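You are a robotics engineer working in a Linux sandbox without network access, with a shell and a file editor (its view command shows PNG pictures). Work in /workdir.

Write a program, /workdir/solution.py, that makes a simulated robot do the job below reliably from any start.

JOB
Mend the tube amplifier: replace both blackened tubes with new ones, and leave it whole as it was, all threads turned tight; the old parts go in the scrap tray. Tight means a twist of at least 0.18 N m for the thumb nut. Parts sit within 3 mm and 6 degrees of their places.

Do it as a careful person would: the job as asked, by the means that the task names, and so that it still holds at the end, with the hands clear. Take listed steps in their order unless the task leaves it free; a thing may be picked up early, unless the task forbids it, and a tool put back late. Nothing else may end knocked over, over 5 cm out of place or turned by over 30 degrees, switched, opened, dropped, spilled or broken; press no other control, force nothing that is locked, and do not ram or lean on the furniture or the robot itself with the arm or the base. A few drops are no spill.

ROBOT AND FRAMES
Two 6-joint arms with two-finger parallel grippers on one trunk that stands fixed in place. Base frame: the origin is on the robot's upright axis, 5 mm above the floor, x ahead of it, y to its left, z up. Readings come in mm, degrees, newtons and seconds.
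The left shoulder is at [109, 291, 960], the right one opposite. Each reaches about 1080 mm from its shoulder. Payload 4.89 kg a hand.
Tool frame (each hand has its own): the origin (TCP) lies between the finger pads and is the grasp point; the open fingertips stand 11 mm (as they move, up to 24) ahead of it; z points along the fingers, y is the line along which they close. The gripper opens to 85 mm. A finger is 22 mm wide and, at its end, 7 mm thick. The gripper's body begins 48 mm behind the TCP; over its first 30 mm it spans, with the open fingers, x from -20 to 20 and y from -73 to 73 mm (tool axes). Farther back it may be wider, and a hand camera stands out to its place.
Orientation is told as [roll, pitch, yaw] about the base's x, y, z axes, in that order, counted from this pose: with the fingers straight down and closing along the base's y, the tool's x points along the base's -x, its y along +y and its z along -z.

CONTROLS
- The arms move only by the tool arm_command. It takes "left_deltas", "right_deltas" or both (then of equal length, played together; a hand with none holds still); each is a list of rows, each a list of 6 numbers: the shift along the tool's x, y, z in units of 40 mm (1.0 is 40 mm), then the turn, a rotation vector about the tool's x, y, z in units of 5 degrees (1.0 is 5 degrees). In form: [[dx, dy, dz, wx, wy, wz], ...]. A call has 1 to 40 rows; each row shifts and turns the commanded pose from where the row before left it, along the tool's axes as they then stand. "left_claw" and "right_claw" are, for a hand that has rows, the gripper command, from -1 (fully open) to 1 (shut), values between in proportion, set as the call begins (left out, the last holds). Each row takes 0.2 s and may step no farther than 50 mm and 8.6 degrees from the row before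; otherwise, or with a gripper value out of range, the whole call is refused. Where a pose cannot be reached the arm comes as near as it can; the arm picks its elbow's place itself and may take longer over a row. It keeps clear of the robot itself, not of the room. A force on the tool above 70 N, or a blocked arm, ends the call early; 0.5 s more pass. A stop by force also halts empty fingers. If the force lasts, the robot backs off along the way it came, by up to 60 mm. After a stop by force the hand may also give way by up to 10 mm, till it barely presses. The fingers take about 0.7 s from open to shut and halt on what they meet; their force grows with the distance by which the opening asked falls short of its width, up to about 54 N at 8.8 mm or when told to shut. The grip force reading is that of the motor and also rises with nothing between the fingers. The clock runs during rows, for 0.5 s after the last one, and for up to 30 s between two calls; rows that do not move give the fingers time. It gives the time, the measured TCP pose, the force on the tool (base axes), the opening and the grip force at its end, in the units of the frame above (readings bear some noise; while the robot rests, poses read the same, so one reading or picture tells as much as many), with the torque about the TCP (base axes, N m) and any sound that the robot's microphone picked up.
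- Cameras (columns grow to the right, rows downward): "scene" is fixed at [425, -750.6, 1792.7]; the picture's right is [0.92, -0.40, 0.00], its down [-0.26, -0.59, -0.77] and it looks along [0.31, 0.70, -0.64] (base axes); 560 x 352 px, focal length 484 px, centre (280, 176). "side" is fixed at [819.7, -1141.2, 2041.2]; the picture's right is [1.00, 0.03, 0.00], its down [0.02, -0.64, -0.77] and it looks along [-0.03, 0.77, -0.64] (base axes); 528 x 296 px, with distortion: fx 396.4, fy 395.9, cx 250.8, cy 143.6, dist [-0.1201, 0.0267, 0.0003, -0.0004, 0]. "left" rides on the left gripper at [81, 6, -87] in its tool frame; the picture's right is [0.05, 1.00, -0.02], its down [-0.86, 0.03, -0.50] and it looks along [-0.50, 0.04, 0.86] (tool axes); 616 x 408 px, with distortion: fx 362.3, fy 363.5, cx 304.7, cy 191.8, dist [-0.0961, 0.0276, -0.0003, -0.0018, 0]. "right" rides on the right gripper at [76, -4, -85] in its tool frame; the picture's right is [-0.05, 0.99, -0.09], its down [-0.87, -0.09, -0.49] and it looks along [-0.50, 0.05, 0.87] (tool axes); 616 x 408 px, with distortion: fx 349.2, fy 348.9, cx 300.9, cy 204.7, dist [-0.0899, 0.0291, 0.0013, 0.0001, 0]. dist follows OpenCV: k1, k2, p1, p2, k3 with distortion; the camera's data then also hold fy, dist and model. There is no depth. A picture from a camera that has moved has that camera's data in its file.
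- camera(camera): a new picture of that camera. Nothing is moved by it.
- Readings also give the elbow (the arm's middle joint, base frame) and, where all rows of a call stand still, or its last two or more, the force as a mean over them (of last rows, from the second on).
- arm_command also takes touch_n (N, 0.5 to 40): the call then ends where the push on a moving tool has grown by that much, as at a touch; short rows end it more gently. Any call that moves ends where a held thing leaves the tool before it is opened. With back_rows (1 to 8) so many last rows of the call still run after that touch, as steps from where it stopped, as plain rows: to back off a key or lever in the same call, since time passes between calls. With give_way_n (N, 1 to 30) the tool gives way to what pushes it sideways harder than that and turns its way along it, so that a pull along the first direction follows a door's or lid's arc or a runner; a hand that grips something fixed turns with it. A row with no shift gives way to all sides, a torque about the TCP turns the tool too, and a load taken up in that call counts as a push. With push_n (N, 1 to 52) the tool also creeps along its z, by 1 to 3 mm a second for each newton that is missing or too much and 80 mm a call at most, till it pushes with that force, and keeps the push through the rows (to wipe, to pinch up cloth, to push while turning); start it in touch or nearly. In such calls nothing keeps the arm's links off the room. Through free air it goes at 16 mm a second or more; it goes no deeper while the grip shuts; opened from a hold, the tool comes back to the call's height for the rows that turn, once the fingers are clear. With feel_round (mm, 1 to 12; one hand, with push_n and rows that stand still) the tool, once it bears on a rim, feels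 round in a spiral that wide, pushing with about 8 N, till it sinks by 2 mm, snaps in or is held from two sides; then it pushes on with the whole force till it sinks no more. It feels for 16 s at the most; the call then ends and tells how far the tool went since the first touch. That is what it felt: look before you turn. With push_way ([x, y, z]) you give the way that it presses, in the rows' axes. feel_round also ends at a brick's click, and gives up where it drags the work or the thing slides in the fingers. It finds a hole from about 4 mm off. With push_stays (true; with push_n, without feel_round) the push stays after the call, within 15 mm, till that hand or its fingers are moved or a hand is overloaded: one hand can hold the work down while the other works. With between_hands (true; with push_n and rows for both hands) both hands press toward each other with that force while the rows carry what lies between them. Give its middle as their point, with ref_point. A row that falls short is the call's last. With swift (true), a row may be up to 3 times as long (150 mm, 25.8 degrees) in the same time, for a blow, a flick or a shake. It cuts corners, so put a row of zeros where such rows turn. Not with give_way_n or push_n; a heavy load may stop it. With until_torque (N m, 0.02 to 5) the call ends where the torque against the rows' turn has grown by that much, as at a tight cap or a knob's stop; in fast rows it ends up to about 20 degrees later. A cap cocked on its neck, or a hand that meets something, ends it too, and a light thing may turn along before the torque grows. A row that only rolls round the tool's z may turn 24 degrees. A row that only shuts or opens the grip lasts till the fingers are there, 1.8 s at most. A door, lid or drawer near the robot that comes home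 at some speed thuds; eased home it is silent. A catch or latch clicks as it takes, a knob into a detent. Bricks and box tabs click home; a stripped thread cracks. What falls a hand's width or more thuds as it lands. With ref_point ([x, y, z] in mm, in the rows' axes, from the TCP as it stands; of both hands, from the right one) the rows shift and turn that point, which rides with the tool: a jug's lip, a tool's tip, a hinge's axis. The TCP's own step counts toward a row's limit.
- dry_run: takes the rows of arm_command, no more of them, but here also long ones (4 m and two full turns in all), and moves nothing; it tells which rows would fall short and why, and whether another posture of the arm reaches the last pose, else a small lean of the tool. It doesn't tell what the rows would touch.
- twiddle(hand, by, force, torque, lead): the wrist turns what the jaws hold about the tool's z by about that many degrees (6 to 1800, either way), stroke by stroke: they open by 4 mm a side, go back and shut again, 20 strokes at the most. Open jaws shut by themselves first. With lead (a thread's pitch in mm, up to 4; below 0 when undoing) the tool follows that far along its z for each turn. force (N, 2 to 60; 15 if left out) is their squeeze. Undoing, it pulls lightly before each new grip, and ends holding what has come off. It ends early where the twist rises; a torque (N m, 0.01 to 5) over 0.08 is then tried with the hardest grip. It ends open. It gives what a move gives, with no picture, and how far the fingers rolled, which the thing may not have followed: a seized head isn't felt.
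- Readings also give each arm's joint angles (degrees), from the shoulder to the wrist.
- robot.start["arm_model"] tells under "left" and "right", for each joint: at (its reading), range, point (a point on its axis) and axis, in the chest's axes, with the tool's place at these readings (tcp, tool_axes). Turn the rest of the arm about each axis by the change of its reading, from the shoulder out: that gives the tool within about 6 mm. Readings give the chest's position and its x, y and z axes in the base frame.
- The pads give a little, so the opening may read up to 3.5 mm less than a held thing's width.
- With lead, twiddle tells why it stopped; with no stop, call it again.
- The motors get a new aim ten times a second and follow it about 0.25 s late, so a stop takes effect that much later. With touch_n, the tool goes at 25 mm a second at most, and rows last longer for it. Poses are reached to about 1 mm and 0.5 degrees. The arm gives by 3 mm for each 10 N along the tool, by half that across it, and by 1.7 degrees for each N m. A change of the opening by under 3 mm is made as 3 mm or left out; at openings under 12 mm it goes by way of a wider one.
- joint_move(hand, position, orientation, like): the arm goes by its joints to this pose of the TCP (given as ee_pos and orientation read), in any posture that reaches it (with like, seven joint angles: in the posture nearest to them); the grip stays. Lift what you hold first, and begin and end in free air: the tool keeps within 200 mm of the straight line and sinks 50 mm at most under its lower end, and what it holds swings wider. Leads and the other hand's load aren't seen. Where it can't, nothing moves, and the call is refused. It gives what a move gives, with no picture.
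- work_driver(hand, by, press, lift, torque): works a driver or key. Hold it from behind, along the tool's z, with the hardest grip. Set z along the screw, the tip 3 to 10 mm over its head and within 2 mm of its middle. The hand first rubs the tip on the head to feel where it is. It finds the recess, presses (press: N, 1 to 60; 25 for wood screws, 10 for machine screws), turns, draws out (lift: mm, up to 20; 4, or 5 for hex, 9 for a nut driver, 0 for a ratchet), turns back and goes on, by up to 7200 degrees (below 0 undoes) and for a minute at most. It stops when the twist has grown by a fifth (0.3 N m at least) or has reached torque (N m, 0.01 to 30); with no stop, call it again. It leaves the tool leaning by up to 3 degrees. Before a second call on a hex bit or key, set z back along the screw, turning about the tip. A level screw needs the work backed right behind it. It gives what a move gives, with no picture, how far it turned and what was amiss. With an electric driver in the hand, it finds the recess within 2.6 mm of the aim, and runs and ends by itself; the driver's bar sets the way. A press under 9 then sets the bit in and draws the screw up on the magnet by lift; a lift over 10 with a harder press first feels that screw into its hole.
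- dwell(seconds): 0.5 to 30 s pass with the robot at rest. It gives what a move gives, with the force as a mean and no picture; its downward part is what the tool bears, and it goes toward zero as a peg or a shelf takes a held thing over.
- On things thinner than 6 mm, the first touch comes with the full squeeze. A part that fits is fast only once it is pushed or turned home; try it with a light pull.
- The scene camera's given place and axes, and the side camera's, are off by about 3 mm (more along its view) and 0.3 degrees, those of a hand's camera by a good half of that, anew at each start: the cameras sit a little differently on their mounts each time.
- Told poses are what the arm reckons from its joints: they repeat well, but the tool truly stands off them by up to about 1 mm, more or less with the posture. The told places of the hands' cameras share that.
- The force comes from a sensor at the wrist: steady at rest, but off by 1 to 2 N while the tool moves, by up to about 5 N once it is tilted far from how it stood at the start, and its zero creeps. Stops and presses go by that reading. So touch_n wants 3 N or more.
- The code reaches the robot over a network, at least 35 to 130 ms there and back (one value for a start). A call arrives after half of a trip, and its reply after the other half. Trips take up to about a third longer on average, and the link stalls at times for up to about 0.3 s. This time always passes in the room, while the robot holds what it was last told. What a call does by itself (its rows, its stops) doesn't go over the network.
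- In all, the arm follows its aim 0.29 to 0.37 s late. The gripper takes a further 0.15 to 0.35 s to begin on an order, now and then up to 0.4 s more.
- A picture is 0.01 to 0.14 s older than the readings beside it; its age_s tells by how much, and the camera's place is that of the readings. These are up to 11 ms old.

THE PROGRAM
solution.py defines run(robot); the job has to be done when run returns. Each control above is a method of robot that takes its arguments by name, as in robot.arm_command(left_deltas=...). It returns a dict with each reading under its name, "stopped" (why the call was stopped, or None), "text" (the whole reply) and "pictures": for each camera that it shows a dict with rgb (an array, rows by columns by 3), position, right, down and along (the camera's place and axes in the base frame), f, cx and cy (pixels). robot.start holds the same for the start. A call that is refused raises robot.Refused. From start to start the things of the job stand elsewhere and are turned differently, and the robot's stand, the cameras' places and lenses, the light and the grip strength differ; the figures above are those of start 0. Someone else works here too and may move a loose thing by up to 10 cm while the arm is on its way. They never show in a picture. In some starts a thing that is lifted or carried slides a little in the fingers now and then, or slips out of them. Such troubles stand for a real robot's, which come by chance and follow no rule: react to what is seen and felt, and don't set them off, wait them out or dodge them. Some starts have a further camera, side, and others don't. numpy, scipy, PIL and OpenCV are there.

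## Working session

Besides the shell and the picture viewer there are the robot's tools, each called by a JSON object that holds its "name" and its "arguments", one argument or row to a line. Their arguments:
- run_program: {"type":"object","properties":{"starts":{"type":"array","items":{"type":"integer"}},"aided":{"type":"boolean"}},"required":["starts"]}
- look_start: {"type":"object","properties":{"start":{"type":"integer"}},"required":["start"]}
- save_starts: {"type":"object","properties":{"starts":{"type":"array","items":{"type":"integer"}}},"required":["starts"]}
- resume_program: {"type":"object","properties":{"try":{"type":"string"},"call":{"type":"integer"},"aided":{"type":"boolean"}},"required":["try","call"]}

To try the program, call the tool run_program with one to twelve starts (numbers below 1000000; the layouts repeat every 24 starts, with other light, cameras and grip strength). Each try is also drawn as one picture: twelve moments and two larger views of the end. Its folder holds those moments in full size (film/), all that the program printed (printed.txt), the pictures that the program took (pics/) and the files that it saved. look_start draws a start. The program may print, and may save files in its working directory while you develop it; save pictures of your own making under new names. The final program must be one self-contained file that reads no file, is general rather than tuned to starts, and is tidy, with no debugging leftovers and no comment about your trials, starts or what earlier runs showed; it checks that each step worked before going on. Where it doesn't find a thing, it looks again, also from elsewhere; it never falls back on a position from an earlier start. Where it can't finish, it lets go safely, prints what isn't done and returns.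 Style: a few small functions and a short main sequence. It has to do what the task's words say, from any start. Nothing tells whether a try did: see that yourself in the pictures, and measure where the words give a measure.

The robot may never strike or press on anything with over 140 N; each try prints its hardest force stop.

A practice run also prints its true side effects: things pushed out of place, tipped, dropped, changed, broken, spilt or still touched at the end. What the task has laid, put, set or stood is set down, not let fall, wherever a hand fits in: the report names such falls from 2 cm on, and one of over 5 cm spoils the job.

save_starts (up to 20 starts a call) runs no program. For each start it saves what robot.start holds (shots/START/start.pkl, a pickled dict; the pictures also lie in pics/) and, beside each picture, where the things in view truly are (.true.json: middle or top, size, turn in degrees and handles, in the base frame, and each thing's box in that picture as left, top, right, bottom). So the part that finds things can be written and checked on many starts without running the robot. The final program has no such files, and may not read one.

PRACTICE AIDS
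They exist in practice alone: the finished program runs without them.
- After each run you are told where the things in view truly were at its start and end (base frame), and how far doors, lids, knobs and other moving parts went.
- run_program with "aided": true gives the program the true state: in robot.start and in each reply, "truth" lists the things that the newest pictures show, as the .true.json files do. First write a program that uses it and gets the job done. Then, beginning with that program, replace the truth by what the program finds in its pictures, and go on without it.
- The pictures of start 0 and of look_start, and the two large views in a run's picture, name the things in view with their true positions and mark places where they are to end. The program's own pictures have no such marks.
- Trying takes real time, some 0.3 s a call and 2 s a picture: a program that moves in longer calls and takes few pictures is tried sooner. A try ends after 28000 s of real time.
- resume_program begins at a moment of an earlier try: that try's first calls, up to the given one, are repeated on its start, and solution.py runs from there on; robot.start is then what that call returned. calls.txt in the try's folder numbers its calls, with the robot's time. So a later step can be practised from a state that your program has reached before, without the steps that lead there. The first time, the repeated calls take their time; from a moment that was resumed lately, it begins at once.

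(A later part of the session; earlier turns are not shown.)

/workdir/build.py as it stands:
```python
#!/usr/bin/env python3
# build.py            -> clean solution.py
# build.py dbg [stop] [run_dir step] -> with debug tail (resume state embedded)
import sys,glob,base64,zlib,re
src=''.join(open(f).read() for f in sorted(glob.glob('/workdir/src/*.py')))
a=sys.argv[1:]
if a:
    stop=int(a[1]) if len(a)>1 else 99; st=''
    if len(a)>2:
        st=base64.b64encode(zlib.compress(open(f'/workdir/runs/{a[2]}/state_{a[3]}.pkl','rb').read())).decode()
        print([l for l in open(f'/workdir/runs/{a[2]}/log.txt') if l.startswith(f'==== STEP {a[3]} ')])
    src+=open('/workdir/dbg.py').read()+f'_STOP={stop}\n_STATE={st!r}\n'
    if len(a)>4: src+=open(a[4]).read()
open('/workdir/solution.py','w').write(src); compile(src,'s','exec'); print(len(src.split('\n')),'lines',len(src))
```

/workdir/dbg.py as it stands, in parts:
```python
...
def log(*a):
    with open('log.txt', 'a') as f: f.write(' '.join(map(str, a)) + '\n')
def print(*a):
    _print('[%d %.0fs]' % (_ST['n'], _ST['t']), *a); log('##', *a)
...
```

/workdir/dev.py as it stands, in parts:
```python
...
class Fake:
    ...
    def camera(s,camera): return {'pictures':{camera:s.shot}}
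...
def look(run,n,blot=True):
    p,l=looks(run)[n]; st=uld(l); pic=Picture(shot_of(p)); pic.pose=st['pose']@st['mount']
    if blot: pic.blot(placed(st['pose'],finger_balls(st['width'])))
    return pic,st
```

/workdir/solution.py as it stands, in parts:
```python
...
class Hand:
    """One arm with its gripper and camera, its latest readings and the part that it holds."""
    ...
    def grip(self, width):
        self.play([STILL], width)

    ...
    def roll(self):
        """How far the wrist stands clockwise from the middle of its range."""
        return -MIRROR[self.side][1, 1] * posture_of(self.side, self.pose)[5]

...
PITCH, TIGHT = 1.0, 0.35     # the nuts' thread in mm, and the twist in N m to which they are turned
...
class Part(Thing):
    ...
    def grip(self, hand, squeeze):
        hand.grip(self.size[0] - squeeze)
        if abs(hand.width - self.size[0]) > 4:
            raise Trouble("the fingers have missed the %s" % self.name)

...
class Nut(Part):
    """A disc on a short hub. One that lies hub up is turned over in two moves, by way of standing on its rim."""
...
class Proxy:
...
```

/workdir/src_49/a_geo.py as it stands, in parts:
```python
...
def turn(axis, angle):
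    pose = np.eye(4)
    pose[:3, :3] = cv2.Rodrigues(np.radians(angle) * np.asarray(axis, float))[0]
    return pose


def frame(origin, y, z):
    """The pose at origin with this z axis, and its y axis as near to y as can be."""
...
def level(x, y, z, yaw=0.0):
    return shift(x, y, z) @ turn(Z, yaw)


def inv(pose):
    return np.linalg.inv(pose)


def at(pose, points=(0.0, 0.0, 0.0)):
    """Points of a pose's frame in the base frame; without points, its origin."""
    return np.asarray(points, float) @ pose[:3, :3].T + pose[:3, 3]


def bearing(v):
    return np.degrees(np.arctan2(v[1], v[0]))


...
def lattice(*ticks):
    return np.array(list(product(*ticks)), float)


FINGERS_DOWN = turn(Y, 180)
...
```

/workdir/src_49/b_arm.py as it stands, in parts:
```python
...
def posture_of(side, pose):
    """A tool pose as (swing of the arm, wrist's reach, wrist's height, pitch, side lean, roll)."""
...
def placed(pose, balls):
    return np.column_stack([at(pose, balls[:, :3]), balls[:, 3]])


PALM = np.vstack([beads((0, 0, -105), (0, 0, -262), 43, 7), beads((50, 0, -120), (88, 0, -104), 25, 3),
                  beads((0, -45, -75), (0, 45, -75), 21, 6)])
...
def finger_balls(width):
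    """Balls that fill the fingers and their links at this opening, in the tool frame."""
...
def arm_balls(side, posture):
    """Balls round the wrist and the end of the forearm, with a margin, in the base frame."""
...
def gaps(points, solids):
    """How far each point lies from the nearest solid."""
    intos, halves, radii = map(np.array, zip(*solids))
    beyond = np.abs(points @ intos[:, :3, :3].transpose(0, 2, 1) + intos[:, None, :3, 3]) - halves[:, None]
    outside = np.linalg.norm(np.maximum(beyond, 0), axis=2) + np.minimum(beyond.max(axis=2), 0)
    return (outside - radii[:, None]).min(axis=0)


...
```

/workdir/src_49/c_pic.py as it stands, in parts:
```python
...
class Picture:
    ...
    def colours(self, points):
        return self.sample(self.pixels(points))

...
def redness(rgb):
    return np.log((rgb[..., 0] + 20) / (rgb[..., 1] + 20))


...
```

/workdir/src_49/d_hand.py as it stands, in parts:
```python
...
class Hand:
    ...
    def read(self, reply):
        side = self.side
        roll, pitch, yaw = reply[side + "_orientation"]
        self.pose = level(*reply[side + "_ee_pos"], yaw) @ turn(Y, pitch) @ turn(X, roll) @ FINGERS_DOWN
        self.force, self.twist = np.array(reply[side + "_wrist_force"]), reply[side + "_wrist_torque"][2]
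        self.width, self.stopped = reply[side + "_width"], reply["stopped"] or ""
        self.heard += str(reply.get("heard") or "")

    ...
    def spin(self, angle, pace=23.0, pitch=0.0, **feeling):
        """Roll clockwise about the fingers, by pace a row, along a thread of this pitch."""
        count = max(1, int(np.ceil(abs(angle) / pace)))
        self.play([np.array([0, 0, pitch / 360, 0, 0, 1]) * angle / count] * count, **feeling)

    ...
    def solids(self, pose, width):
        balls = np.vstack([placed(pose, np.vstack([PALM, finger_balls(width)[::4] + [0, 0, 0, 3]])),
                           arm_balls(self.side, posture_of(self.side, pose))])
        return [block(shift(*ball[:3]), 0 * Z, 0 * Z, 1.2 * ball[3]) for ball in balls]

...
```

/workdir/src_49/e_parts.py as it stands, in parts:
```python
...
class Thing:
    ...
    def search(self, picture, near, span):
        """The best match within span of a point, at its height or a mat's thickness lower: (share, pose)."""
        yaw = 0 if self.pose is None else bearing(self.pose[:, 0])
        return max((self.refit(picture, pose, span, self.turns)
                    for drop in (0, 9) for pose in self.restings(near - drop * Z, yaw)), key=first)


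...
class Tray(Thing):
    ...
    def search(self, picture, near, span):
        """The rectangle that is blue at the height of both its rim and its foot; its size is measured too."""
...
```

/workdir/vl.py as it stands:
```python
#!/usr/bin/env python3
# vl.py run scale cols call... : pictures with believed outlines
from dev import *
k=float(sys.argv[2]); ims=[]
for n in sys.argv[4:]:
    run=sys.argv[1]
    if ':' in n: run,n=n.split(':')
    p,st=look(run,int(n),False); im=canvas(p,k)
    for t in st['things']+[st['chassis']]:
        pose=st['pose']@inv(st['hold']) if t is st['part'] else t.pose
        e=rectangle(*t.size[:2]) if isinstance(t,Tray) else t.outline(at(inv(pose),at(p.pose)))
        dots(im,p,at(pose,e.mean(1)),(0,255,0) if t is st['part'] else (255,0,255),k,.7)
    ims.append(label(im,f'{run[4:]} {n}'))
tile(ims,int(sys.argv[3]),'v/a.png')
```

View /workdir/v/a.png

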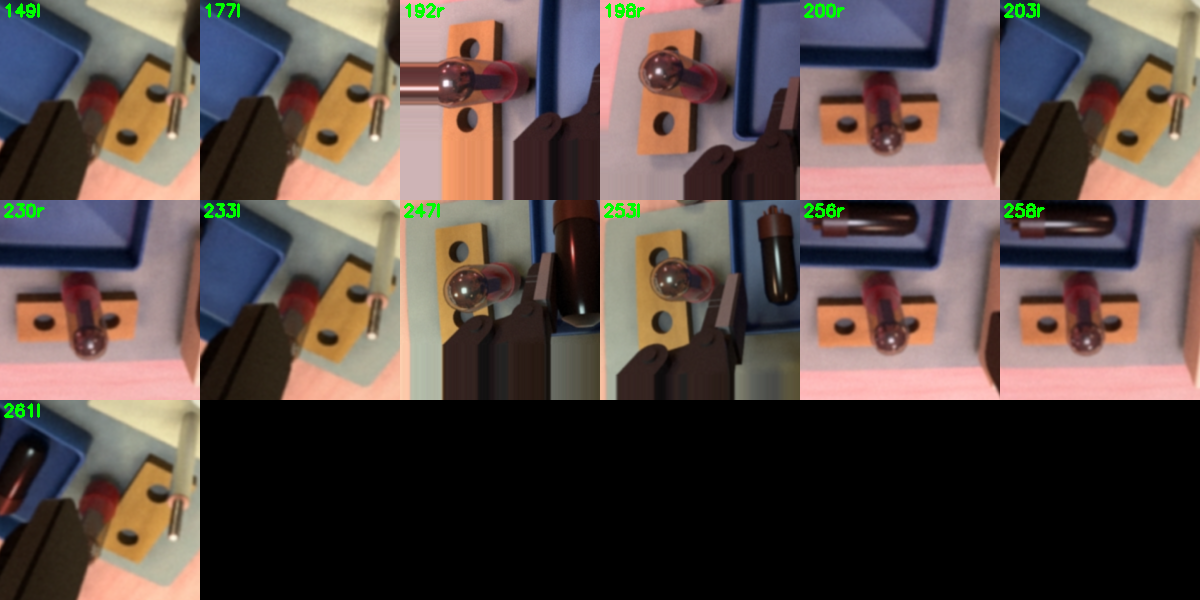

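```bash
cd /workdir && python3 - <<'EOF'
from dev import *
p,st=look('049_start155',266,False)
T=[t for t in st['things'] if isinstance(t,NewTube) and t.pose[2,2]>.7][0]; print(at(T.pose))
def P(x,o): return level(*x,o[2])@turn(Y,o[1])@turn(X,o[0])@FINGERS_DOWN
for pose in (st['pose'],P([843.8,-188.6,804.9],[10.8,25.4,97.7]),P([843.8,-188.3,768.5],[10.7,26,97.6])):
    for nm,b in (('palm',placed(pose,PALM)),('fing',placed(pose,finger_balls(35.3))),('arm',arm_balls('right',posture_of('right',pose)))):
        g=gaps(b[:,:3],T.solids())-b[:,3]; print(nm,g.min().round(1),g.argmin(),end='; ')
    print('dome in tool',at(inv(pose)@T.pose,[0,0,50*T.scale]))
EOF
sed -n '359,363p' runs/049_start155/log.txt | cut -c1-170; python3 vl.py 049_start155 0.9 2 266 275
```

```text
[839.64 -93.74 770.1 ]
palm 63.7 0; fing 52.6 15; arm 164.4 3; dome in tool [-82.58  -0.4  -14.61]
palm 36.5 0; fing 46.8 40; arm 127.5 3; dome in tool [-79.63   2.05 -53.02]
palm 7.8 0; fing 29.8 41; arm 91.0 3; dome in tool [-62.86   8.37 -85.83]
    plan new tube -6.2 right slant 65 take [-14.9  24.  -78.4] put [65.  -1.6 -0.8] at [875.9 105.5 815.5] y-153.8 z[0. 0. 1.] cpu0.5
264 598.0 approach/travel/rest/travel l 19   -> [ 469.8  400.9 1149. ] [-0.2 -0.3 -0.1] F [1.  0.2 0.1] T [-0.04, 0.14, 0.01] w 85.1 g 0.1  
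265 602.2 mount/approach/travel/travel r 18 W35.7  -> [ 847.4 -174.   841.1] [11.7 25.9 98.2] F [-0.9 -1.6  0. ] T [0.19, -0.07, 0.05] w 35.3 g 0.0  
266 mount/approach/sight/look camera right
    refit new tube 0.68 [ 843.1 -235.3  753.7] y92.6 z[-0.05  1.   -0.02] cpu0.1
```

View /workdir/v/a.png

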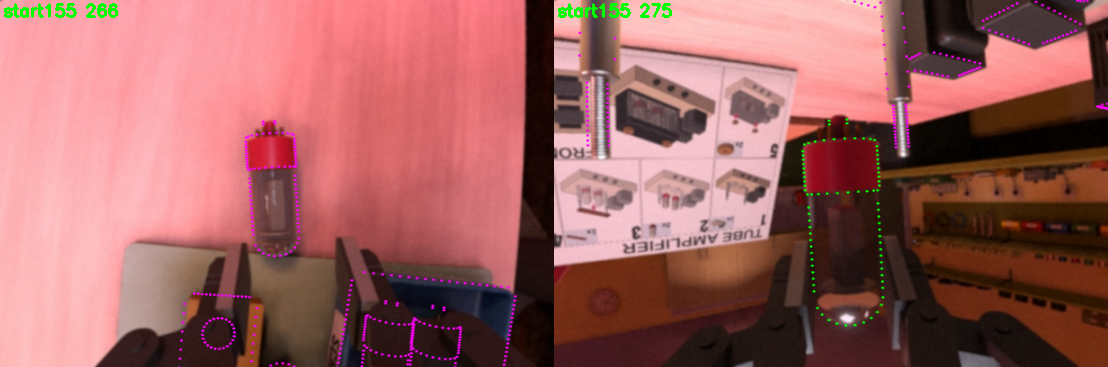

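```bash
cd /workdir && cat > t57.py <<'EOF'
from dev import *
import warnings; warnings.simplefilter('ignore')
R={}
for r in sorted(sum([glob.glob(f'runs/{k}_*') for k in ('028','029','032','037','049')],[])):
    run=os.path.basename(r)
    if not os.path.exists(r+'/log.txt'): continue
    L=open(r+'/log.txt').read().split('\n')
    for l,m in zip(L,L[1:]):
        if ' camera ' in l and 'tube' in m and ('refit' in m or 'spot' in m) and 'stand' not in m:
            import re
            g=re.search(r'(new|blackened) tube (\S+) \[(.*?)\] y(\S+) z\[(.*?)\]',m)
            if not g or float(g[2])<.66: continue
            pic,st=look(run,int(l.split()[0])); pose=frame(np.array(g[3].split(),float),np.array([.3,.5,.1]),np.array(g[5].split(),float))
            facing = pose @ turn(Z, bearing(at(inv(pose), at(pic.pose))))
            base,glass=(pic.colours(at(facing, lattice([13], [-7, 0, 7], h))) for h in ((-5, 0, 5), (35, 42, 49)))
            R.setdefault((g[1],'up' if pose[2,2]>.7 else 'lie'),[]).append((np.median(redness(base))-np.median(redness(glass)),np.median(redness(base)),np.median(base[:,0]),np.median(glass.mean(1)),run,l.split()[0]))
for k,v in R.items():
    a=np.array([x[:4] for x in v]); print(k,len(v))
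    for i,nm in enumerate(('diff','base redness','base R','glass')): print('  ',nm,np.nanpercentile(a[:,i],[0,1,3,10,50,90,97,99,100]))
print(sorted([(round(float(x[0]),2),x[4],x[5]) for x in R['new','lie']+R['new','up'] if x[0]<.55]))
print(sorted([(round(float(x[0]),2),x[4],x[5]) for x in R['blackened','lie'] if x[0]>.36]))
EOF
python3 t57.py
```

```text
('new', 'lie') 402
   diff [0.26 0.44 0.57 0.67 0.85 1.07 1.18 1.23 1.32]
   base redness [0.52 0.59 0.73 0.85 1.04 1.31 1.45 1.54 1.78]
   base R [ 57.64 126.21 144.71 163.16 209.94 247.92 253.47 254.54 254.91]
   glass [ 19.89  54.54  60.06  66.43  86.17 117.62 132.47 139.   154.33]
('new', 'up') 38
   diff [-0.2  -0.18 -0.15 -0.09  0.29  0.46  0.62  0.67  0.69]
   base redness [0.05 0.06 0.09 0.15 0.52 0.89 0.95 1.01 1.04]
   base R [ 52.45  52.63  53.02  58.75  93.9  129.18 147.8  154.69 158.16]
   glass [ 39.87  41.7   45.19  54.24  67.48  88.31  99.16 104.23 107.1 ]
('blackened', 'lie') 146
   diff [-0.1  -0.05 -0.02  0.02  0.15  0.23  0.31  0.95  1.03]
   base redness [-0.09  0.21  0.22  0.28  0.38  0.49  0.64  1.05  1.17]
   base R [  9.71  43.82  46.96  61.34  83.63 121.33 149.74 213.83 226.48]
   glass [12.6  13.11 13.97 16.05 24.03 38.8  68.37 78.32 86.21]
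('blackened', 'up') 97
   diff [-0.2  -0.18 -0.16 -0.11 -0.04  0.12  0.14  0.15  0.19]
   base redness [0.03 0.06 0.08 0.11 0.2  0.34 0.37 0.4  0.43]
   base R [ 15.62  34.6   38.34  45.7   88.71 133.27 156.1  162.28 199.53]
   glass [ 15.92  17.88  19.09  23.44  60.71  97.01 118.91 129.95 130.37]
[(-0.2, '028_start62', '332'), (-0.15, '028_start54', '349'), (-0.14, '028_start49', '324'), (-0.12, '028_start65', '319'), (-0.06, '028_start53', '332'), (-0.06, '028_start61', '340'), (-0.05, '028_start53', '282'), (-0.03, '028_start54', '300'), (-0.03, '028_start60', '314'), (-0.02, '028_start49', '292'), (-0.01, '028_start62', '280'), (-0.0, '028_start50', '339'), (0.01, '028_start57', '318'), (0.03, '028_start50', '306'), (0.1, '029_start59', '317'), (0.1, '049_start144', '53'), (0.19, '037_start131', '322'), (0.26, '049_start155', '302'), (0.29, '028_start48', '336'), (0.3, '049_start144', '360'), (0.32, '028_start48', '23'), (0.32, '049_start155', '304'), (0.34, '028_start50', '313'), (0.34, '029_start72', '306'), (0.34, '037_start120', '361'), (0.34, '049_start144', '57'), (0.34, '049_start155', '26'), (0.37, '049_start144', '47'), (0.4, '032_start110', '299'), (0.4, '037_start120', '37'), (0.41, '028_start48', '330'), (0.42, '028_start58', '354'), (0.44, '028_start61', '316'), (0.44, '029_start59', '28'), (0.44, '029_start72', '25'), (0.44, '037_start134', '327'), (0.45, '049_start155', '28'), (0.47, '028_start52', '292'), (0.47, '037_start131', '47'), (0.5, '032_start106', '19'), (0.51, '028_start62', '286'), (0.52, '032_start101', '23'), (0.53, '032_start106', '286'), (0.55, '028_start62', '17')]
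[(0.88, '049_start142', '236'), (0.93, '028_start61', '254'), (0.97, '037_start133', '251'), (1.03, '032_start109', '244')]
```

```bash
cd /workdir && cat > t58.py <<'EOF'
import re,glob,numpy as np,sys
S=[]
for f in sorted(sum([glob.glob(f'/workdir/runs/{r}_*/log.txt') for r in sys.argv[1:]],[])):
    for l in open(f):
        if 'STEP' in l and 'mount thumb' in l: cur=[];S.append((f.split('/')[-2],cur))
        m=re.match(r'(\d+) .*tighten/spin.* T \[.*?, .*?, (.*?)\] w (\S+) g (\S+)',l)
        if m and 'regrip' not in l: cur[-1].append((float(m[2]),float(m[4])))
        elif 'fasten/spin' in l: cur.append([])
crit={'3run.35':lambda t:len(t)>2 and min(t[-3:])>.35,'3run.3':lambda t:len(t)>2 and min(t[-3:])>.3,'mean4.3':lambda t:len(t)>3 and np.mean(t[-4:])>.3,'mean5.3':lambda t:len(t)>4 and np.mean(t[-5:])>.3,'mean5.27':lambda t:len(t)>4 and np.mean(t[-5:])>.27}
for nm,c in crit.items():
    deg=[];nxt=[]
    for run,strokes in S:
        t=[x[0] for s in strokes for x in s]
        if not t: continue
        i0=next((i for i in range(3,len(t)+1) if np.mean(t[i-3:i])>.2),len(t))
        i=next((i for i in range(len(t)+1) if c(t[:i])),len(t))
        deg.append(4*(i-i0))
        if len(t)-i>=3: nxt.append(np.mean(t[i:i+3]))
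    print(nm,'deg after .2',np.percentile(deg,[10,50,90,100]),'next 3 mean',len(nxt),np.sort(nxt)[:8].round(2))
for run,strokes in S:
    if run in('049_start153','029_start58','032_start109'): print(run,' | '.join(' '.join('%d'%(100*x[0]) for x in s) for s in strokes if s and max(s)[0]>.2))
EOF
python3 t58.py 027 028 029 032 037 049
```

```text
3run.35 deg after .2 [ 12.   44.  110.8 444. ] next 3 mean 2 [0.23 0.31]
3run.3 deg after .2 [  8.  28. 104. 408.] next 3 mean 42 [0.11 0.17 0.19 0.23 0.24 0.24 0.28 0.29]
mean4.3 deg after .2 [  8.  16.  84. 260.] next 3 mean 66 [-0.02  0.09  0.1   0.13  0.13  0.14  0.17  0.19]
mean5.3 deg after .2 [  8.  20.  84. 264.] next 3 mean 56 [-0.01  0.02  0.12  0.13  0.14  0.17  0.17  0.17]
mean5.27 deg after .2 [  8.  16.  76. 260.] next 3 mean 71 [-0.02  0.09  0.12  0.13  0.13  0.14  0.19  0.19]
029_start58 0 3 2 0 1 0 2 1 2 1 5 4 1 5 6 11 13 16 18 16 15 18 18 18 20 20 16 30 7 4 | 2 -1 -2 0 3 0 3 -1 1 1 0 3 5 8 12 13 16 14 17 15 17 17 19 20 22 22 23 9 11 11 | 14 5 9 8 12 10 14 16 5 20 18 11 24 19 23 20 26 27 19 28 32 41 36 33 40 43 42
029_start58 -2 -1 -1 2 1 2 1 0 0 3 3 1 1 1 1 4 5 11 12 12 16 15 17 20 21 20 24 21 26 23 | 13 10 19 19 22 21 24 27 23 14 7 30 28 18 28 25 40 39 41
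032_start109 0 0 1 1 -1 1 2 3 2 2 2 2 4 3 4 4 6 6 7 8 8 10 12 12 12 12 14 22 26 24 | 1 1 1 1 2 2 1 1 2 1 5 5 8 -2 -2 13 1 0 16 19 31 15 13 28 30 36 32 24 39 31 | 93 92 90
032_start109 8 31 13 7 17 24 22 23 31 26 13 31 45 16 28 31 50 50 28 18 39 49 49
049_start153 19 23 19 5 18 15 17 21 22 26 23 23 14 14 20 19 49 21 28 43 36 33 40 36 47
049_start153 2 3 2 1 1 2 3 3 2 3 3 1 3 3 2 3 3 5 7 8 10 10 12 15 18 27 18 16 18 22 | 1 2 2 3 2 2 2 2 3 3 3 4 4 4 8 9 9 12 11 14 15 18 21 25 28 43 20 22 15 13 | 2 1 1 2 2 2 1 1 3 2 2 2 2 3 3 6 8 11 11 18 23 27 27 26 35 39 22 14 14 19 | 2 2 4 2 2 3 3 3 4 6 6 6 7 12 10 12 7 7 13 13 12 10 13 16 19 21 25 17 27 26 | 25 26 28 24 17 30 33 38 41 35 33 28 35 35 33 45 51 53
```

```bash
cd /workdir; cat > rows.py <<'EOF'
import re,sys
run,a,b,k=sys.argv[1],*map(int,sys.argv[2:5])
for l in open(f'runs/{run}/log.txt'):
    m=re.match(r'(\d+) \S+ (\S+) .*-> \[(.*?)\] \[(.*?)\] F \[(.*?)\] T \[(.*?)\] w (\S+) g (\S+)(.*)',l)
    if m and a<=int(m[1])<=b and (int(m[1])%k==0 or not m[2].endswith('tighten/spin')): print(m[1],'/'.join(m[2].split('/')[-2:]).replace('tighten/spin',''),' '.join(m[3].split()),'|',m[4].split()[2],'|',' '.join(m[5].split()),'|',m[6].replace(',',''),'|',m[7],m[8],m[9][:18])
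EOF
grep -n "fasten/spin" runs/049_start153/log.txt | tail -6 | cut -c1-30; python3 rows.py 049_start153 606 684 3; python3 -c "
import pickle
t=pickle.load(open('runs/049_start153/truth.pkl','rb')); v=t[max(t)]; v=v if isinstance(v,list) else sum(v.values(),[]); print([o for o in v if 'nut' in str(o)])"
```

```text
742:586 1218.9 mount/put/faste
746:590 1226.7 mount/put/faste
783:627 1267.9 mount/put/faste
820:664 1311.2 mount/put/faste
857:701 1352.5 mount/put/faste
894:738 1393.1 mount/put/faste
606  766.3 311.3 921. | 10. | -0.2 0.1 1.1 | -0.05 -0.03 0.03 | 25.6 36.6   
609  766.3 311.3 921. | -1.9 | -0.1 0.4 1. | -0.1 0.0 0.03 | 25.6 36.5   
612  766.3 311.3 921. | -13.7 | -0.1 0.2 0.4 | -0.06 -0.02 0.07 | 25.6 36.7   
615  766.3 311.3 920.9 | -25.8 | 0. 1. 1.4 | -0.17 -0.01 0.1 | 25.6 36.8   
618  766.3 311.2 920.9 | -37.6 | 0. 0.6 0.9 | -0.12 0.01 0.18 | 25.6 37.3   
621  766.3 311.2 920.9 | -49.7 | -1.2 1.6 1.5 | -0.2 -0.06 0.16 | 25.6 37.1   
624 regrip/grip 766.2 311.2 920.9 | -58.2 | -0.6 0.1 0.4 | -0.03 -0.06 0.0 | 34.4 0.0   
625 regrip/spin 766. 311.4 920.9 | 162.1 | -0.3 0.3 0.4 | -0.05 -0.05 -0.01 | 34.4 0.1   
626 grip/grip 766.1 311.3 921.1 | 162.2 | 0.3 0.6 0.5 | -0.11 0.03 -0.01 | 25.2 18.0   
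627 fasten/spin 766.1 311.3 921. | 146. | 0.4 0.7 0.6 | 0.0 0.04 -0.02 | 25.2 18.3  stopped in row 4 
628 regrip/grip 766.1 311.4 921. | 146.3 | -0.2 0.8 0.8 | -0.12 -0.04 0.0 | 34.0 0.1   
629 regrip/spin 766.1 311.3 921.1 | 62. | -0.2 0.3 0.2 | -0.05 -0.02 0.0 | 34.0 0.0   
630 grip/grip 766.2 311.3 921.1 | 62. | 0.1 0.5 0.5 | -0.1 -0.03 -0.01 | 25.6 36.3   
633  766.2 311.3 921.1 | 50.2 | -0.1 0.4 0.6 | -0.08 -0.02 0.02 | 25.6 36.7   
636  766.2 311.3 921.1 | 37.9 | -0.1 0.3 0.6 | -0.07 0.01 0.02 | 25.6 36.8   
639  766.2 311.3 921. | 26. | -0.3 0.4 1. | -0.08 -0.04 0.03 | 25.6 36.7   
642  766.2 311.3 921. | 14.1 | -0.3 1. 1.2 | -0.14 -0.06 0.04 | 25.6 37.2   
645  766.2 311.3 921. | 2.4 | -0.5 0.3 1. | -0.07 -0.07 0.08 | 25.6 36.7   
648  766.2 311.3 920.9 | -9.7 | -0.2 0.5 0.9 | -0.1 -0.02 0.12 | 25.6 36.6   
651  766.2 311.3 920.9 | -21.6 | 0.1 1. 1.5 | -0.19 0.02 0.15 | 25.6 36.3   
654  766.2 311.3 920.9 | -33.3 | -0.5 0.2 0.4 | -0.05 -0.07 0.25 | 25.6 36.6   
657  766.2 311.3 920.9 | -45.7 | -0.6 0.1 1. | -0.08 -0.05 0.2 | 25.6 37.4   
660  766.2 311.3 920.9 | -57.5 | 0.3 0.7 0.5 | -0.14 0.03 0.13 | 25.6 36.6   
661 regrip/grip 766.2 311.3 920.9 | -58.1 | -0.1 1.3 0.6 | -0.2 -0.01 0.0 | 34.4 0.0   
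662 regrip/spin 766.3 311.3 921.1 | 162.1 | 0.4 1. 0.9 | -0.16 0.06 -0.01 | 34.4 0.1   
663 grip/grip 766.4 311.2 921.2 | 162.1 | 0.1 0.7 0.6 | -0.13 0.02 0.0 | 25.2 17.7   
664 fasten/spin 766.2 311.1 921. | 90. | 0.5 0.1 0.9 | -0.04 0.09 -0.03 | 25.2 17.5  stopped in row 10
665 regrip/grip 766.2 311.1 921. | 90.2 | 0.9 -0.1 1. | 0.01 0.14 -0.01 | 34.0 0.0   
666 regrip/spin 766.2 311.1 921. | 62.2 | -0.5 0.8 0.8 | -0.13 -0.08 -0.01 | 34.0 0.2   
667 grip/grip 766.1 311.2 921.1 | 62.1 | -0.9 1.1 0.9 | -0.13 -0.03 -0.02 | 26.0 37.2   
669  766.1 311.2 921.1 | 54.2 | -0.2 1.1 0.7 | -0.18 -0.03 0.01 | 26.0 36.5   
672  766.1 311.2 921. | 42.3 | 0.2 0.6 0.9 | -0.11 0.04 0.02 | 26.0 36.9   
675  766.1 311.2 921. | 30.2 | -0.1 1.4 0.3 | -0.2 0.0 0.01 | 26.0 36.5   
678  766.1 311.2 921. | 18.3 | -0.5 0.8 0.5 | -0.13 -0.05 0.02 | 26.0 36.8   
681  766.1 311.3 920.9 | 6.3 | -0.4 0.7 0.5 | -0.11 -0.05 0.03 | 26.0 37.2   
684  766.1 311.3 920.9 | -5.8 | 0. 0.1 0.4 | -0.05 0.01 0.08 | 26.0 36.9   
[{'name': 'thumb nut', 'centre': [768.0, 313.0, 934.0], 'size': [26.0, 26.0, 13.0], 'yaw': -153.0, 'tilt': 0, 'foot_top_z': [927.0, 940.0]}, {'name': 'thumb nut', 'centre': [771.0, 191.0, 904.0], 'size': [26.0, 26.0, 13.0], 'yaw': -113.0, 'tilt': 0, 'foot_top_z': [897.0, 910.0]}]
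```

```bash
cd /workdir && cat > x_nut.py <<'EOF'
def run(robot):
    robot = Proxy(robot)
    start = dict(robot.dwell(seconds=0.5)); start['pictures'] = {'left': robot.camera(camera='left')['pictures']['left']}
    robot.start = start; h = Hand(robot, 'left'); n = Nut(1.005)
    def true(tag):
        t = robot.camera(camera='left').get('truth'); t = t if isinstance(t, list) else sum(t.values(), [])
        o = [(o['yaw'], o['centre'][2], o['tilt']) for o in t if 'nut' in o['name'] and abs(o['centre'][1] - h.pose[1, 3]) < 20]
        _print(tag, o, 'roll %.0f w %.1f' % (h.roll(), h.width), end='; ')
    true('start')
    for stroke in range(4):
        h.grip(34.4); true('open'); h.spin(-60 - h.roll()); true('back'); h.grip(10); true('grip')
        tw = []
        for i in range(30):
            h.spin(4, pitch=PITCH); tw.append(int(100 * h.twist))
            if i % 10 == 9: true(i)
        _print(tw)
    h.grip(34.4); true('open')
EOF
./build.py dbg; cat x_nut.py >> solution.py
```

```text
1762 lines 85990
```

{"name": "resume_program", "arguments": {
  "try": "049_start153",
  "call": 590,
  "aided": true
}}

```text
start 153: the program ran to its end; ended at 1372 s after 161 calls; force stops 0; side effects: the hand isn't clear of wj cage; picture: runs/050_start153/film.png
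truly, at the start (base frame, mm): tube cage middle [768.0, 252.0, 845.0], turned -88.0 degrees; red-based tube middle [888.0, 48.0, 756.0], turned 21.0 degrees; red-based tube middle [804.0, -37.0, 755.0], turned -159.0 degrees; thumb nut middle [766.0, 312.0, 905.0], turned -110.0 degrees; thumb nut middle [771.0, 191.0, 904.0], turned -88.0 degrees; blackened tube middle [767.0, 278.0, 837.0], turned -88.0 degrees; blackened tube middle [769.0, 225.0, 837.0], turned -88.0 degrees; scrap tray top [711.0, 26.0, 745.0], turned 161.0 degrees
truly, at the end (base frame, mm): tube cage middle [768.0, 251.0, 845.0], turned -89.0 degrees; red-based tube middle [769.0, 225.0, 837.0], turned -88.0 degrees; red-based tube middle [767.0, 278.0, 837.0], turned 80.0 degrees; thumb nut middle [766.0, 312.0, 904.0], turned 88.0 degrees; thumb nut middle [771.0, 191.0, 904.0], turned -112.0 degrees; blackened tube middle [737.0, 16.0, 760.0], turned 165.0 degrees; blackened tube middle [696.0, 29.0, 760.0], turned -28.0 degrees; scrap tray top [711.0, 26.0, 745.0], turned 162.0 degrees; amplifier chassis middle [761.0, 290.0, 825.0], turned -88.0 degrees; repair board middle [746.0, 276.0, 744.0], turned -86.0 degrees; scrap tray middle [711.0, 26.0, 756.0], turned 162.0 degrees; amplifier leaflet middle [1199.0, 360.0, 865.0], turned -91.0 degrees
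start [(-152.0, 905.0, 0)] roll -120 w 26.0; open [(-152.0, 905.0, 0)] roll -120 w 35.1; back [(-152.0, 905.0, 0)] roll -60 w 35.1; grip [(-152.0, 905.0, 0)] roll -60 w 25.6; 9 [(168.0, 905.0, 0)] roll -20 w 25.6; 19 [(128.0, 905.0, 0)] roll 20 w 25.6; 29 [(89.0, 905.0, 0)] roll 59 w 25.6; [1, 2, 1, 3, 2, 3, 2, 3, 4, 4, 7, 6, 12, 9, 12, 11, 12, 13, 13, 14, 14, 14, 14, 18, 21, 43, 15, 20, 21, 13]
open [(89.0, 905.0, 0)] roll 60 w 34.4; back [(89.0, 905.0, 0)] roll -60 w 34.4; grip [(88.0, 905.0, 0)] roll -60 w 24.8; 9 [(47.0, 905.0, 0)] roll -20 w 24.8; 19 [(7.0, 904.0, 0)] roll 20 w 24.4; 29 [(-33.0, 904.0, 0)] roll 60 w 24.4; [2, 2, 2, 2, 2, 3, 0, 3, 2, 2, 2, 2, 1, 1, 1, 2, 1, 1, 2, 3, 2, 2, 2, 3, 3, 8, 7, 12, 16, 16]
open [(-33.0, 904.0, 0)] roll 60 w 34.4; back [(-33.0, 904.0, 0)] roll -60 w 34.4; grip [(-33.0, 904.0, 0)] roll -60 w 26.0; 9 [(-73.0, 904.0, 0)] roll -20 w 26.0; 19 [(-113.0, 904.0, 0)] roll 20 w 26.0; 29 [(-153.0, 904.0, 0)] roll 60 w 26.0; [1, 3, 2, 2, 2, 2, 2, 1, 1, 2, 1, 2, 2, 2, 1, 1, 3, 2, 1, 2, 3, 2, 2, 2, 3, 2, 2, 2, 3, 2]
open [(-153.0, 904.0, 0)] roll 60 w 34.9; back [(-153.0, 904.0, 0)] roll -60 w 34.9; grip [(-153.0, 904.0, 0)] roll -60 w 25.6; 9 [(167.0, 904.0, 0)] roll -20 w 25.6; 19 [(127.0, 904.0, 0)] roll 20 w 25.6; 29 [(88.0, 904.0, 0)] roll 60 w 25.6; [1, 1, 2, 2, 2, 3, 2, 2, 2, 3, 1, 2, 2, 3, 3, 4, 6, 8, 10, 14, 21, 21, 25, 27, 31, 50, 22, 17, 14, 14]
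open [(88.0, 904.0, 0)] roll 60 w 34.4;
```

```bash
cd /workdir; python3 - <<'EOF'
s=open('x_nut.py').read()
s=s[:s.index("    true('start')")]+'''
    def stroke(roll, squeeze, count, step=5):
        h.grip(34.4); h.spin(roll - h.roll()); h.grip(25.3 - squeeze); tw = []
        for i in range(count):
            h.spin(step, pitch=PITCH); tw.append(int(100 * h.twist))
            if abs(h.twist) > .9: break
        true('%d sq%d' % (roll, squeeze)); _print(tw); return max(tw)
'''
open('x_nut0.py','w').write(s)
open('x_nut.py','w').write(s+'''
    stroke(20, 15, 9); stroke(20, 3, 9); stroke(-160, 15, 9); stroke(110, 15, 9)
    for k in range(16):
        if stroke(-80, 15, 9) > 70: break
    stroke(-80, 15, 9, -5); stroke(-80, 15, 9, -5); stroke(-80, 15, 9, -5)
    for k in range(4): stroke(-80, 4, 9)
''')
EOF
./build.py dbg; cat x_nut.py >> solution.py
```

```text
1762 lines 85990
```

{"name": "resume_program", "arguments": {
  "try": "049_start153",
  "call": 590,
  "aided": true
}}

```text
start 153: the program ran to its end; ended at 1544 s after 301 calls; force stops 0; side effects: wj cage is still touched; wj thumb is still touched; picture: runs/051_start153/film.png
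truly, at the start (base frame, mm): tube cage middle [768.0, 252.0, 845.0], turned -88.0 degrees; red-based tube middle [888.0, 48.0, 756.0], turned 21.0 degrees; red-based tube middle [804.0, -37.0, 755.0], turned -159.0 degrees; thumb nut middle [766.0, 312.0, 905.0], turned -110.0 degrees; thumb nut middle [771.0, 191.0, 904.0], turned -88.0 degrees; blackened tube middle [767.0, 278.0, 837.0], turned -88.0 degrees; blackened tube middle [769.0, 225.0, 837.0], turned -88.0 degrees; scrap tray top [711.0, 26.0, 745.0], turned 161.0 degrees
truly, at the end (base frame, mm): tube cage middle [768.0, 251.0, 844.0], turned -89.0 degrees; red-based tube middle [769.0, 225.0, 837.0], turned -88.0 degrees; red-based tube middle [767.0, 278.0, 837.0], turned 80.0 degrees; thumb nut middle [766.0, 312.0, 903.0], turned -65.0 degrees; thumb nut middle [770.0, 191.0, 903.0], turned -104.0 degrees; blackened tube middle [737.0, 16.0, 760.0], turned 165.0 degrees; blackened tube middle [696.0, 29.0, 760.0], turned -28.0 degrees; scrap tray top [711.0, 26.0, 745.0], turned 161.0 degrees; amplifier chassis middle [761.0, 290.0, 825.0], turned -88.0 degrees; repair board middle [746.0, 276.0, 744.0], turned -86.0 degrees; scrap tray middle [711.0, 26.0, 756.0], turned 161.0 degrees; amplifier leaflet middle [1199.0, 360.0, 865.0], turned -91.0 degrees
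20 sq15 [(163.0, 905.0, 0)] roll 65 w 26.0; [2, 1, 2, 2, 1, 2, 3, 1, 1]
20 sq3 [(118.0, 905.0, 0)] roll 65 w 26.0; [1, 3, 2, 2, 1, 2, 2, 2, 2]
-160 sq15 [(73.0, 905.0, 0)] roll -115 w 26.0; [2, 2, 2, 3, 1, 2, 2, 2, 2]
110 sq15 [(28.0, 904.0, 0)] roll 155 w 26.0; [2, 1, 2, 2, 2, 3, 2, 2, 2]
-80 sq15 [(-17.0, 904.0, 0)] roll -35 w 26.0; [2, 1, 1, 1, 1, 1, 3, 3, 1]
-80 sq15 [(-62.0, 904.0, 0)] roll -35 w 26.0; [1, 2, 2, 2, 1, 2, 2, 2, 2]
-80 sq15 [(-107.0, 904.0, 0)] roll -35 w 26.0; [2, 2, 2, 3, 2, 2, 2, 3, 2]
-80 sq15 [(-153.0, 904.0, 0)] roll -35 w 26.0; [2, 2, 1, 2, 2, 2, 1, 1, 2]
-80 sq15 [(162.0, 904.0, 0)] roll -35 w 25.6; [3, 2, 2, 3, 2, 3, 1, 3, 3]
-80 sq15 [(117.0, 904.0, 0)] roll -35 w 25.6; [3, 1, 2, 1, 2, 2, 2, 2, 3]
-80 sq15 [(72.0, 904.0, 0)] roll -35 w 25.6; [3, 1, 2, 2, 3, 4, 6, 7, 5]
-80 sq15 [(27.0, 903.0, 0)] roll -35 w 25.6; [2, 2, 3, 3, 6, 7, 8, 6, 9]
-80 sq15 [(-18.0, 903.0, 0)] roll -35 w 25.6; [9, 11, 8, 10, 12, 15, 5, 26, 15]
-80 sq15 [(-60.0, 903.0, 0)] roll -36 w 26.0; [28, 27, 30, 30, 30, 40, 33, 32, 52]
-80 sq15 [(-78.0, 903.0, 0)] roll -35 w 24.8; [49, 46, 52, 55, 48, 41, 36, 26, 28]
-80 sq15 [(-112.0, 903.0, 0)] roll -37 w 25.2; [57, 60, 65, 68, 60, 74, 71, 65, 70]
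-80 sq15 [(-80.0, 903.0, 0)] roll -124 w 24.8; [-15, -46, -21, -41, -57, -39, -57, -54, -51]
-80 sq15 [(-35.0, 903.0, 0)] roll -125 w 24.8; [-46, -40, -33, -39, -37, -38, -26, -31, -30]
-80 sq15 [(9.0, 903.0, 0)] roll -125 w 25.2; [-26, -22, -21, -15, -8, -36, -9, -9, -10]
-80 sq4 [(-26.0, 903.0, 0)] roll -36 w 24.8; [32, 9, 18, 16, 24, 19, 19, 24, 33]
-80 sq4 [(-43.0, 903.0, 0)] roll -35 w 26.0; [31, 39, 37, 38, 38, 15, 26, 20, 18]
-80 sq4 [(-62.0, 903.0, 0)] roll -35 w 26.0; [10, 4, 39, 21, 34, 49, 37, 39, 17]
-80 sq4 [(-65.0, 903.0, 0)] roll -35 w 25.6; [31, 26, 22, 18, 5, 7, 39, 37, 35]
```

```bash
cd /workdir; python3 - <<'EOF'
import pickle,re
end={140:(-104,[(219,-141),(107,-128)]),142:(-84,[(158,27),(43,-20)]),143:(-159,[(279,137),(164,121)]),144:(-73,[(315,-30),(200,-48)]),145:(-103,[(449,-177),(335,-143)]),146:(-114,[(140,162),(34,-160)]),148:(-75,[(230,-151),(110,8)]),149:(-89,[(304,-42),(183,55)]),150:(-80,[(485,-6),(368,-7)]),153:(-89,[(312,-74),(191,-111)]),154:(-105,[(321,-150),(204,129)]),155:(-94,[(138,-79),(24,-27)])}
for s,(cy,ns) in end.items():
    t=pickle.load(open(f'runs/049_start{s}/truth.pkl','rb')); k0=int(re.search(r'STEP 13.*call (\d+)',open(f'runs/049_start{s}/log.txt').read())[1]); o=[]
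    for k in sorted(t):
        if k<k0: continue
        v=t[k]; v=v if isinstance(v,list) else sum(v.values(),[])
        c=[x for x in v if 'cage' in x['name']]; n=[x for x in v if 'nut' in x['name'] and abs(x['centre'][1]-ns[1][0])<8 and x['centre'][2]>880]
        if c and n: o.append((n[0]['yaw']-c[0]['yaw'])%360)
    print(s,o,'end',(ns[1][1]-cy)%360)
EOF
```

```text
140 [331.0, 331.0, 331.0, 331.0] end 336
142 [62.0, 62.0, 62.0, 62.0] end 64
143 [271.0, 271.0, 271.0, 271.0] end 280
144 [25.0, 25.0, 25.0, 25.0] end 25
145 [318.0, 318.0, 318.0, 318.0] end 320
146 [312.0, 312.0, 312.0, 312.0] end 314
148 [83.0, 83.0, 83.0, 83.0] end 83
149 [143.0, 143.0, 143.0, 143.0] end 144
150 [73.0, 73.0, 73.0, 73.0] end 73
153 [336.0, 336.0, 336.0, 336.0] end 338
154 [234.0, 234.0, 234.0, 234.0] end 234
155 [66.0, 66.0, 66.0, 66.0] end 67
```

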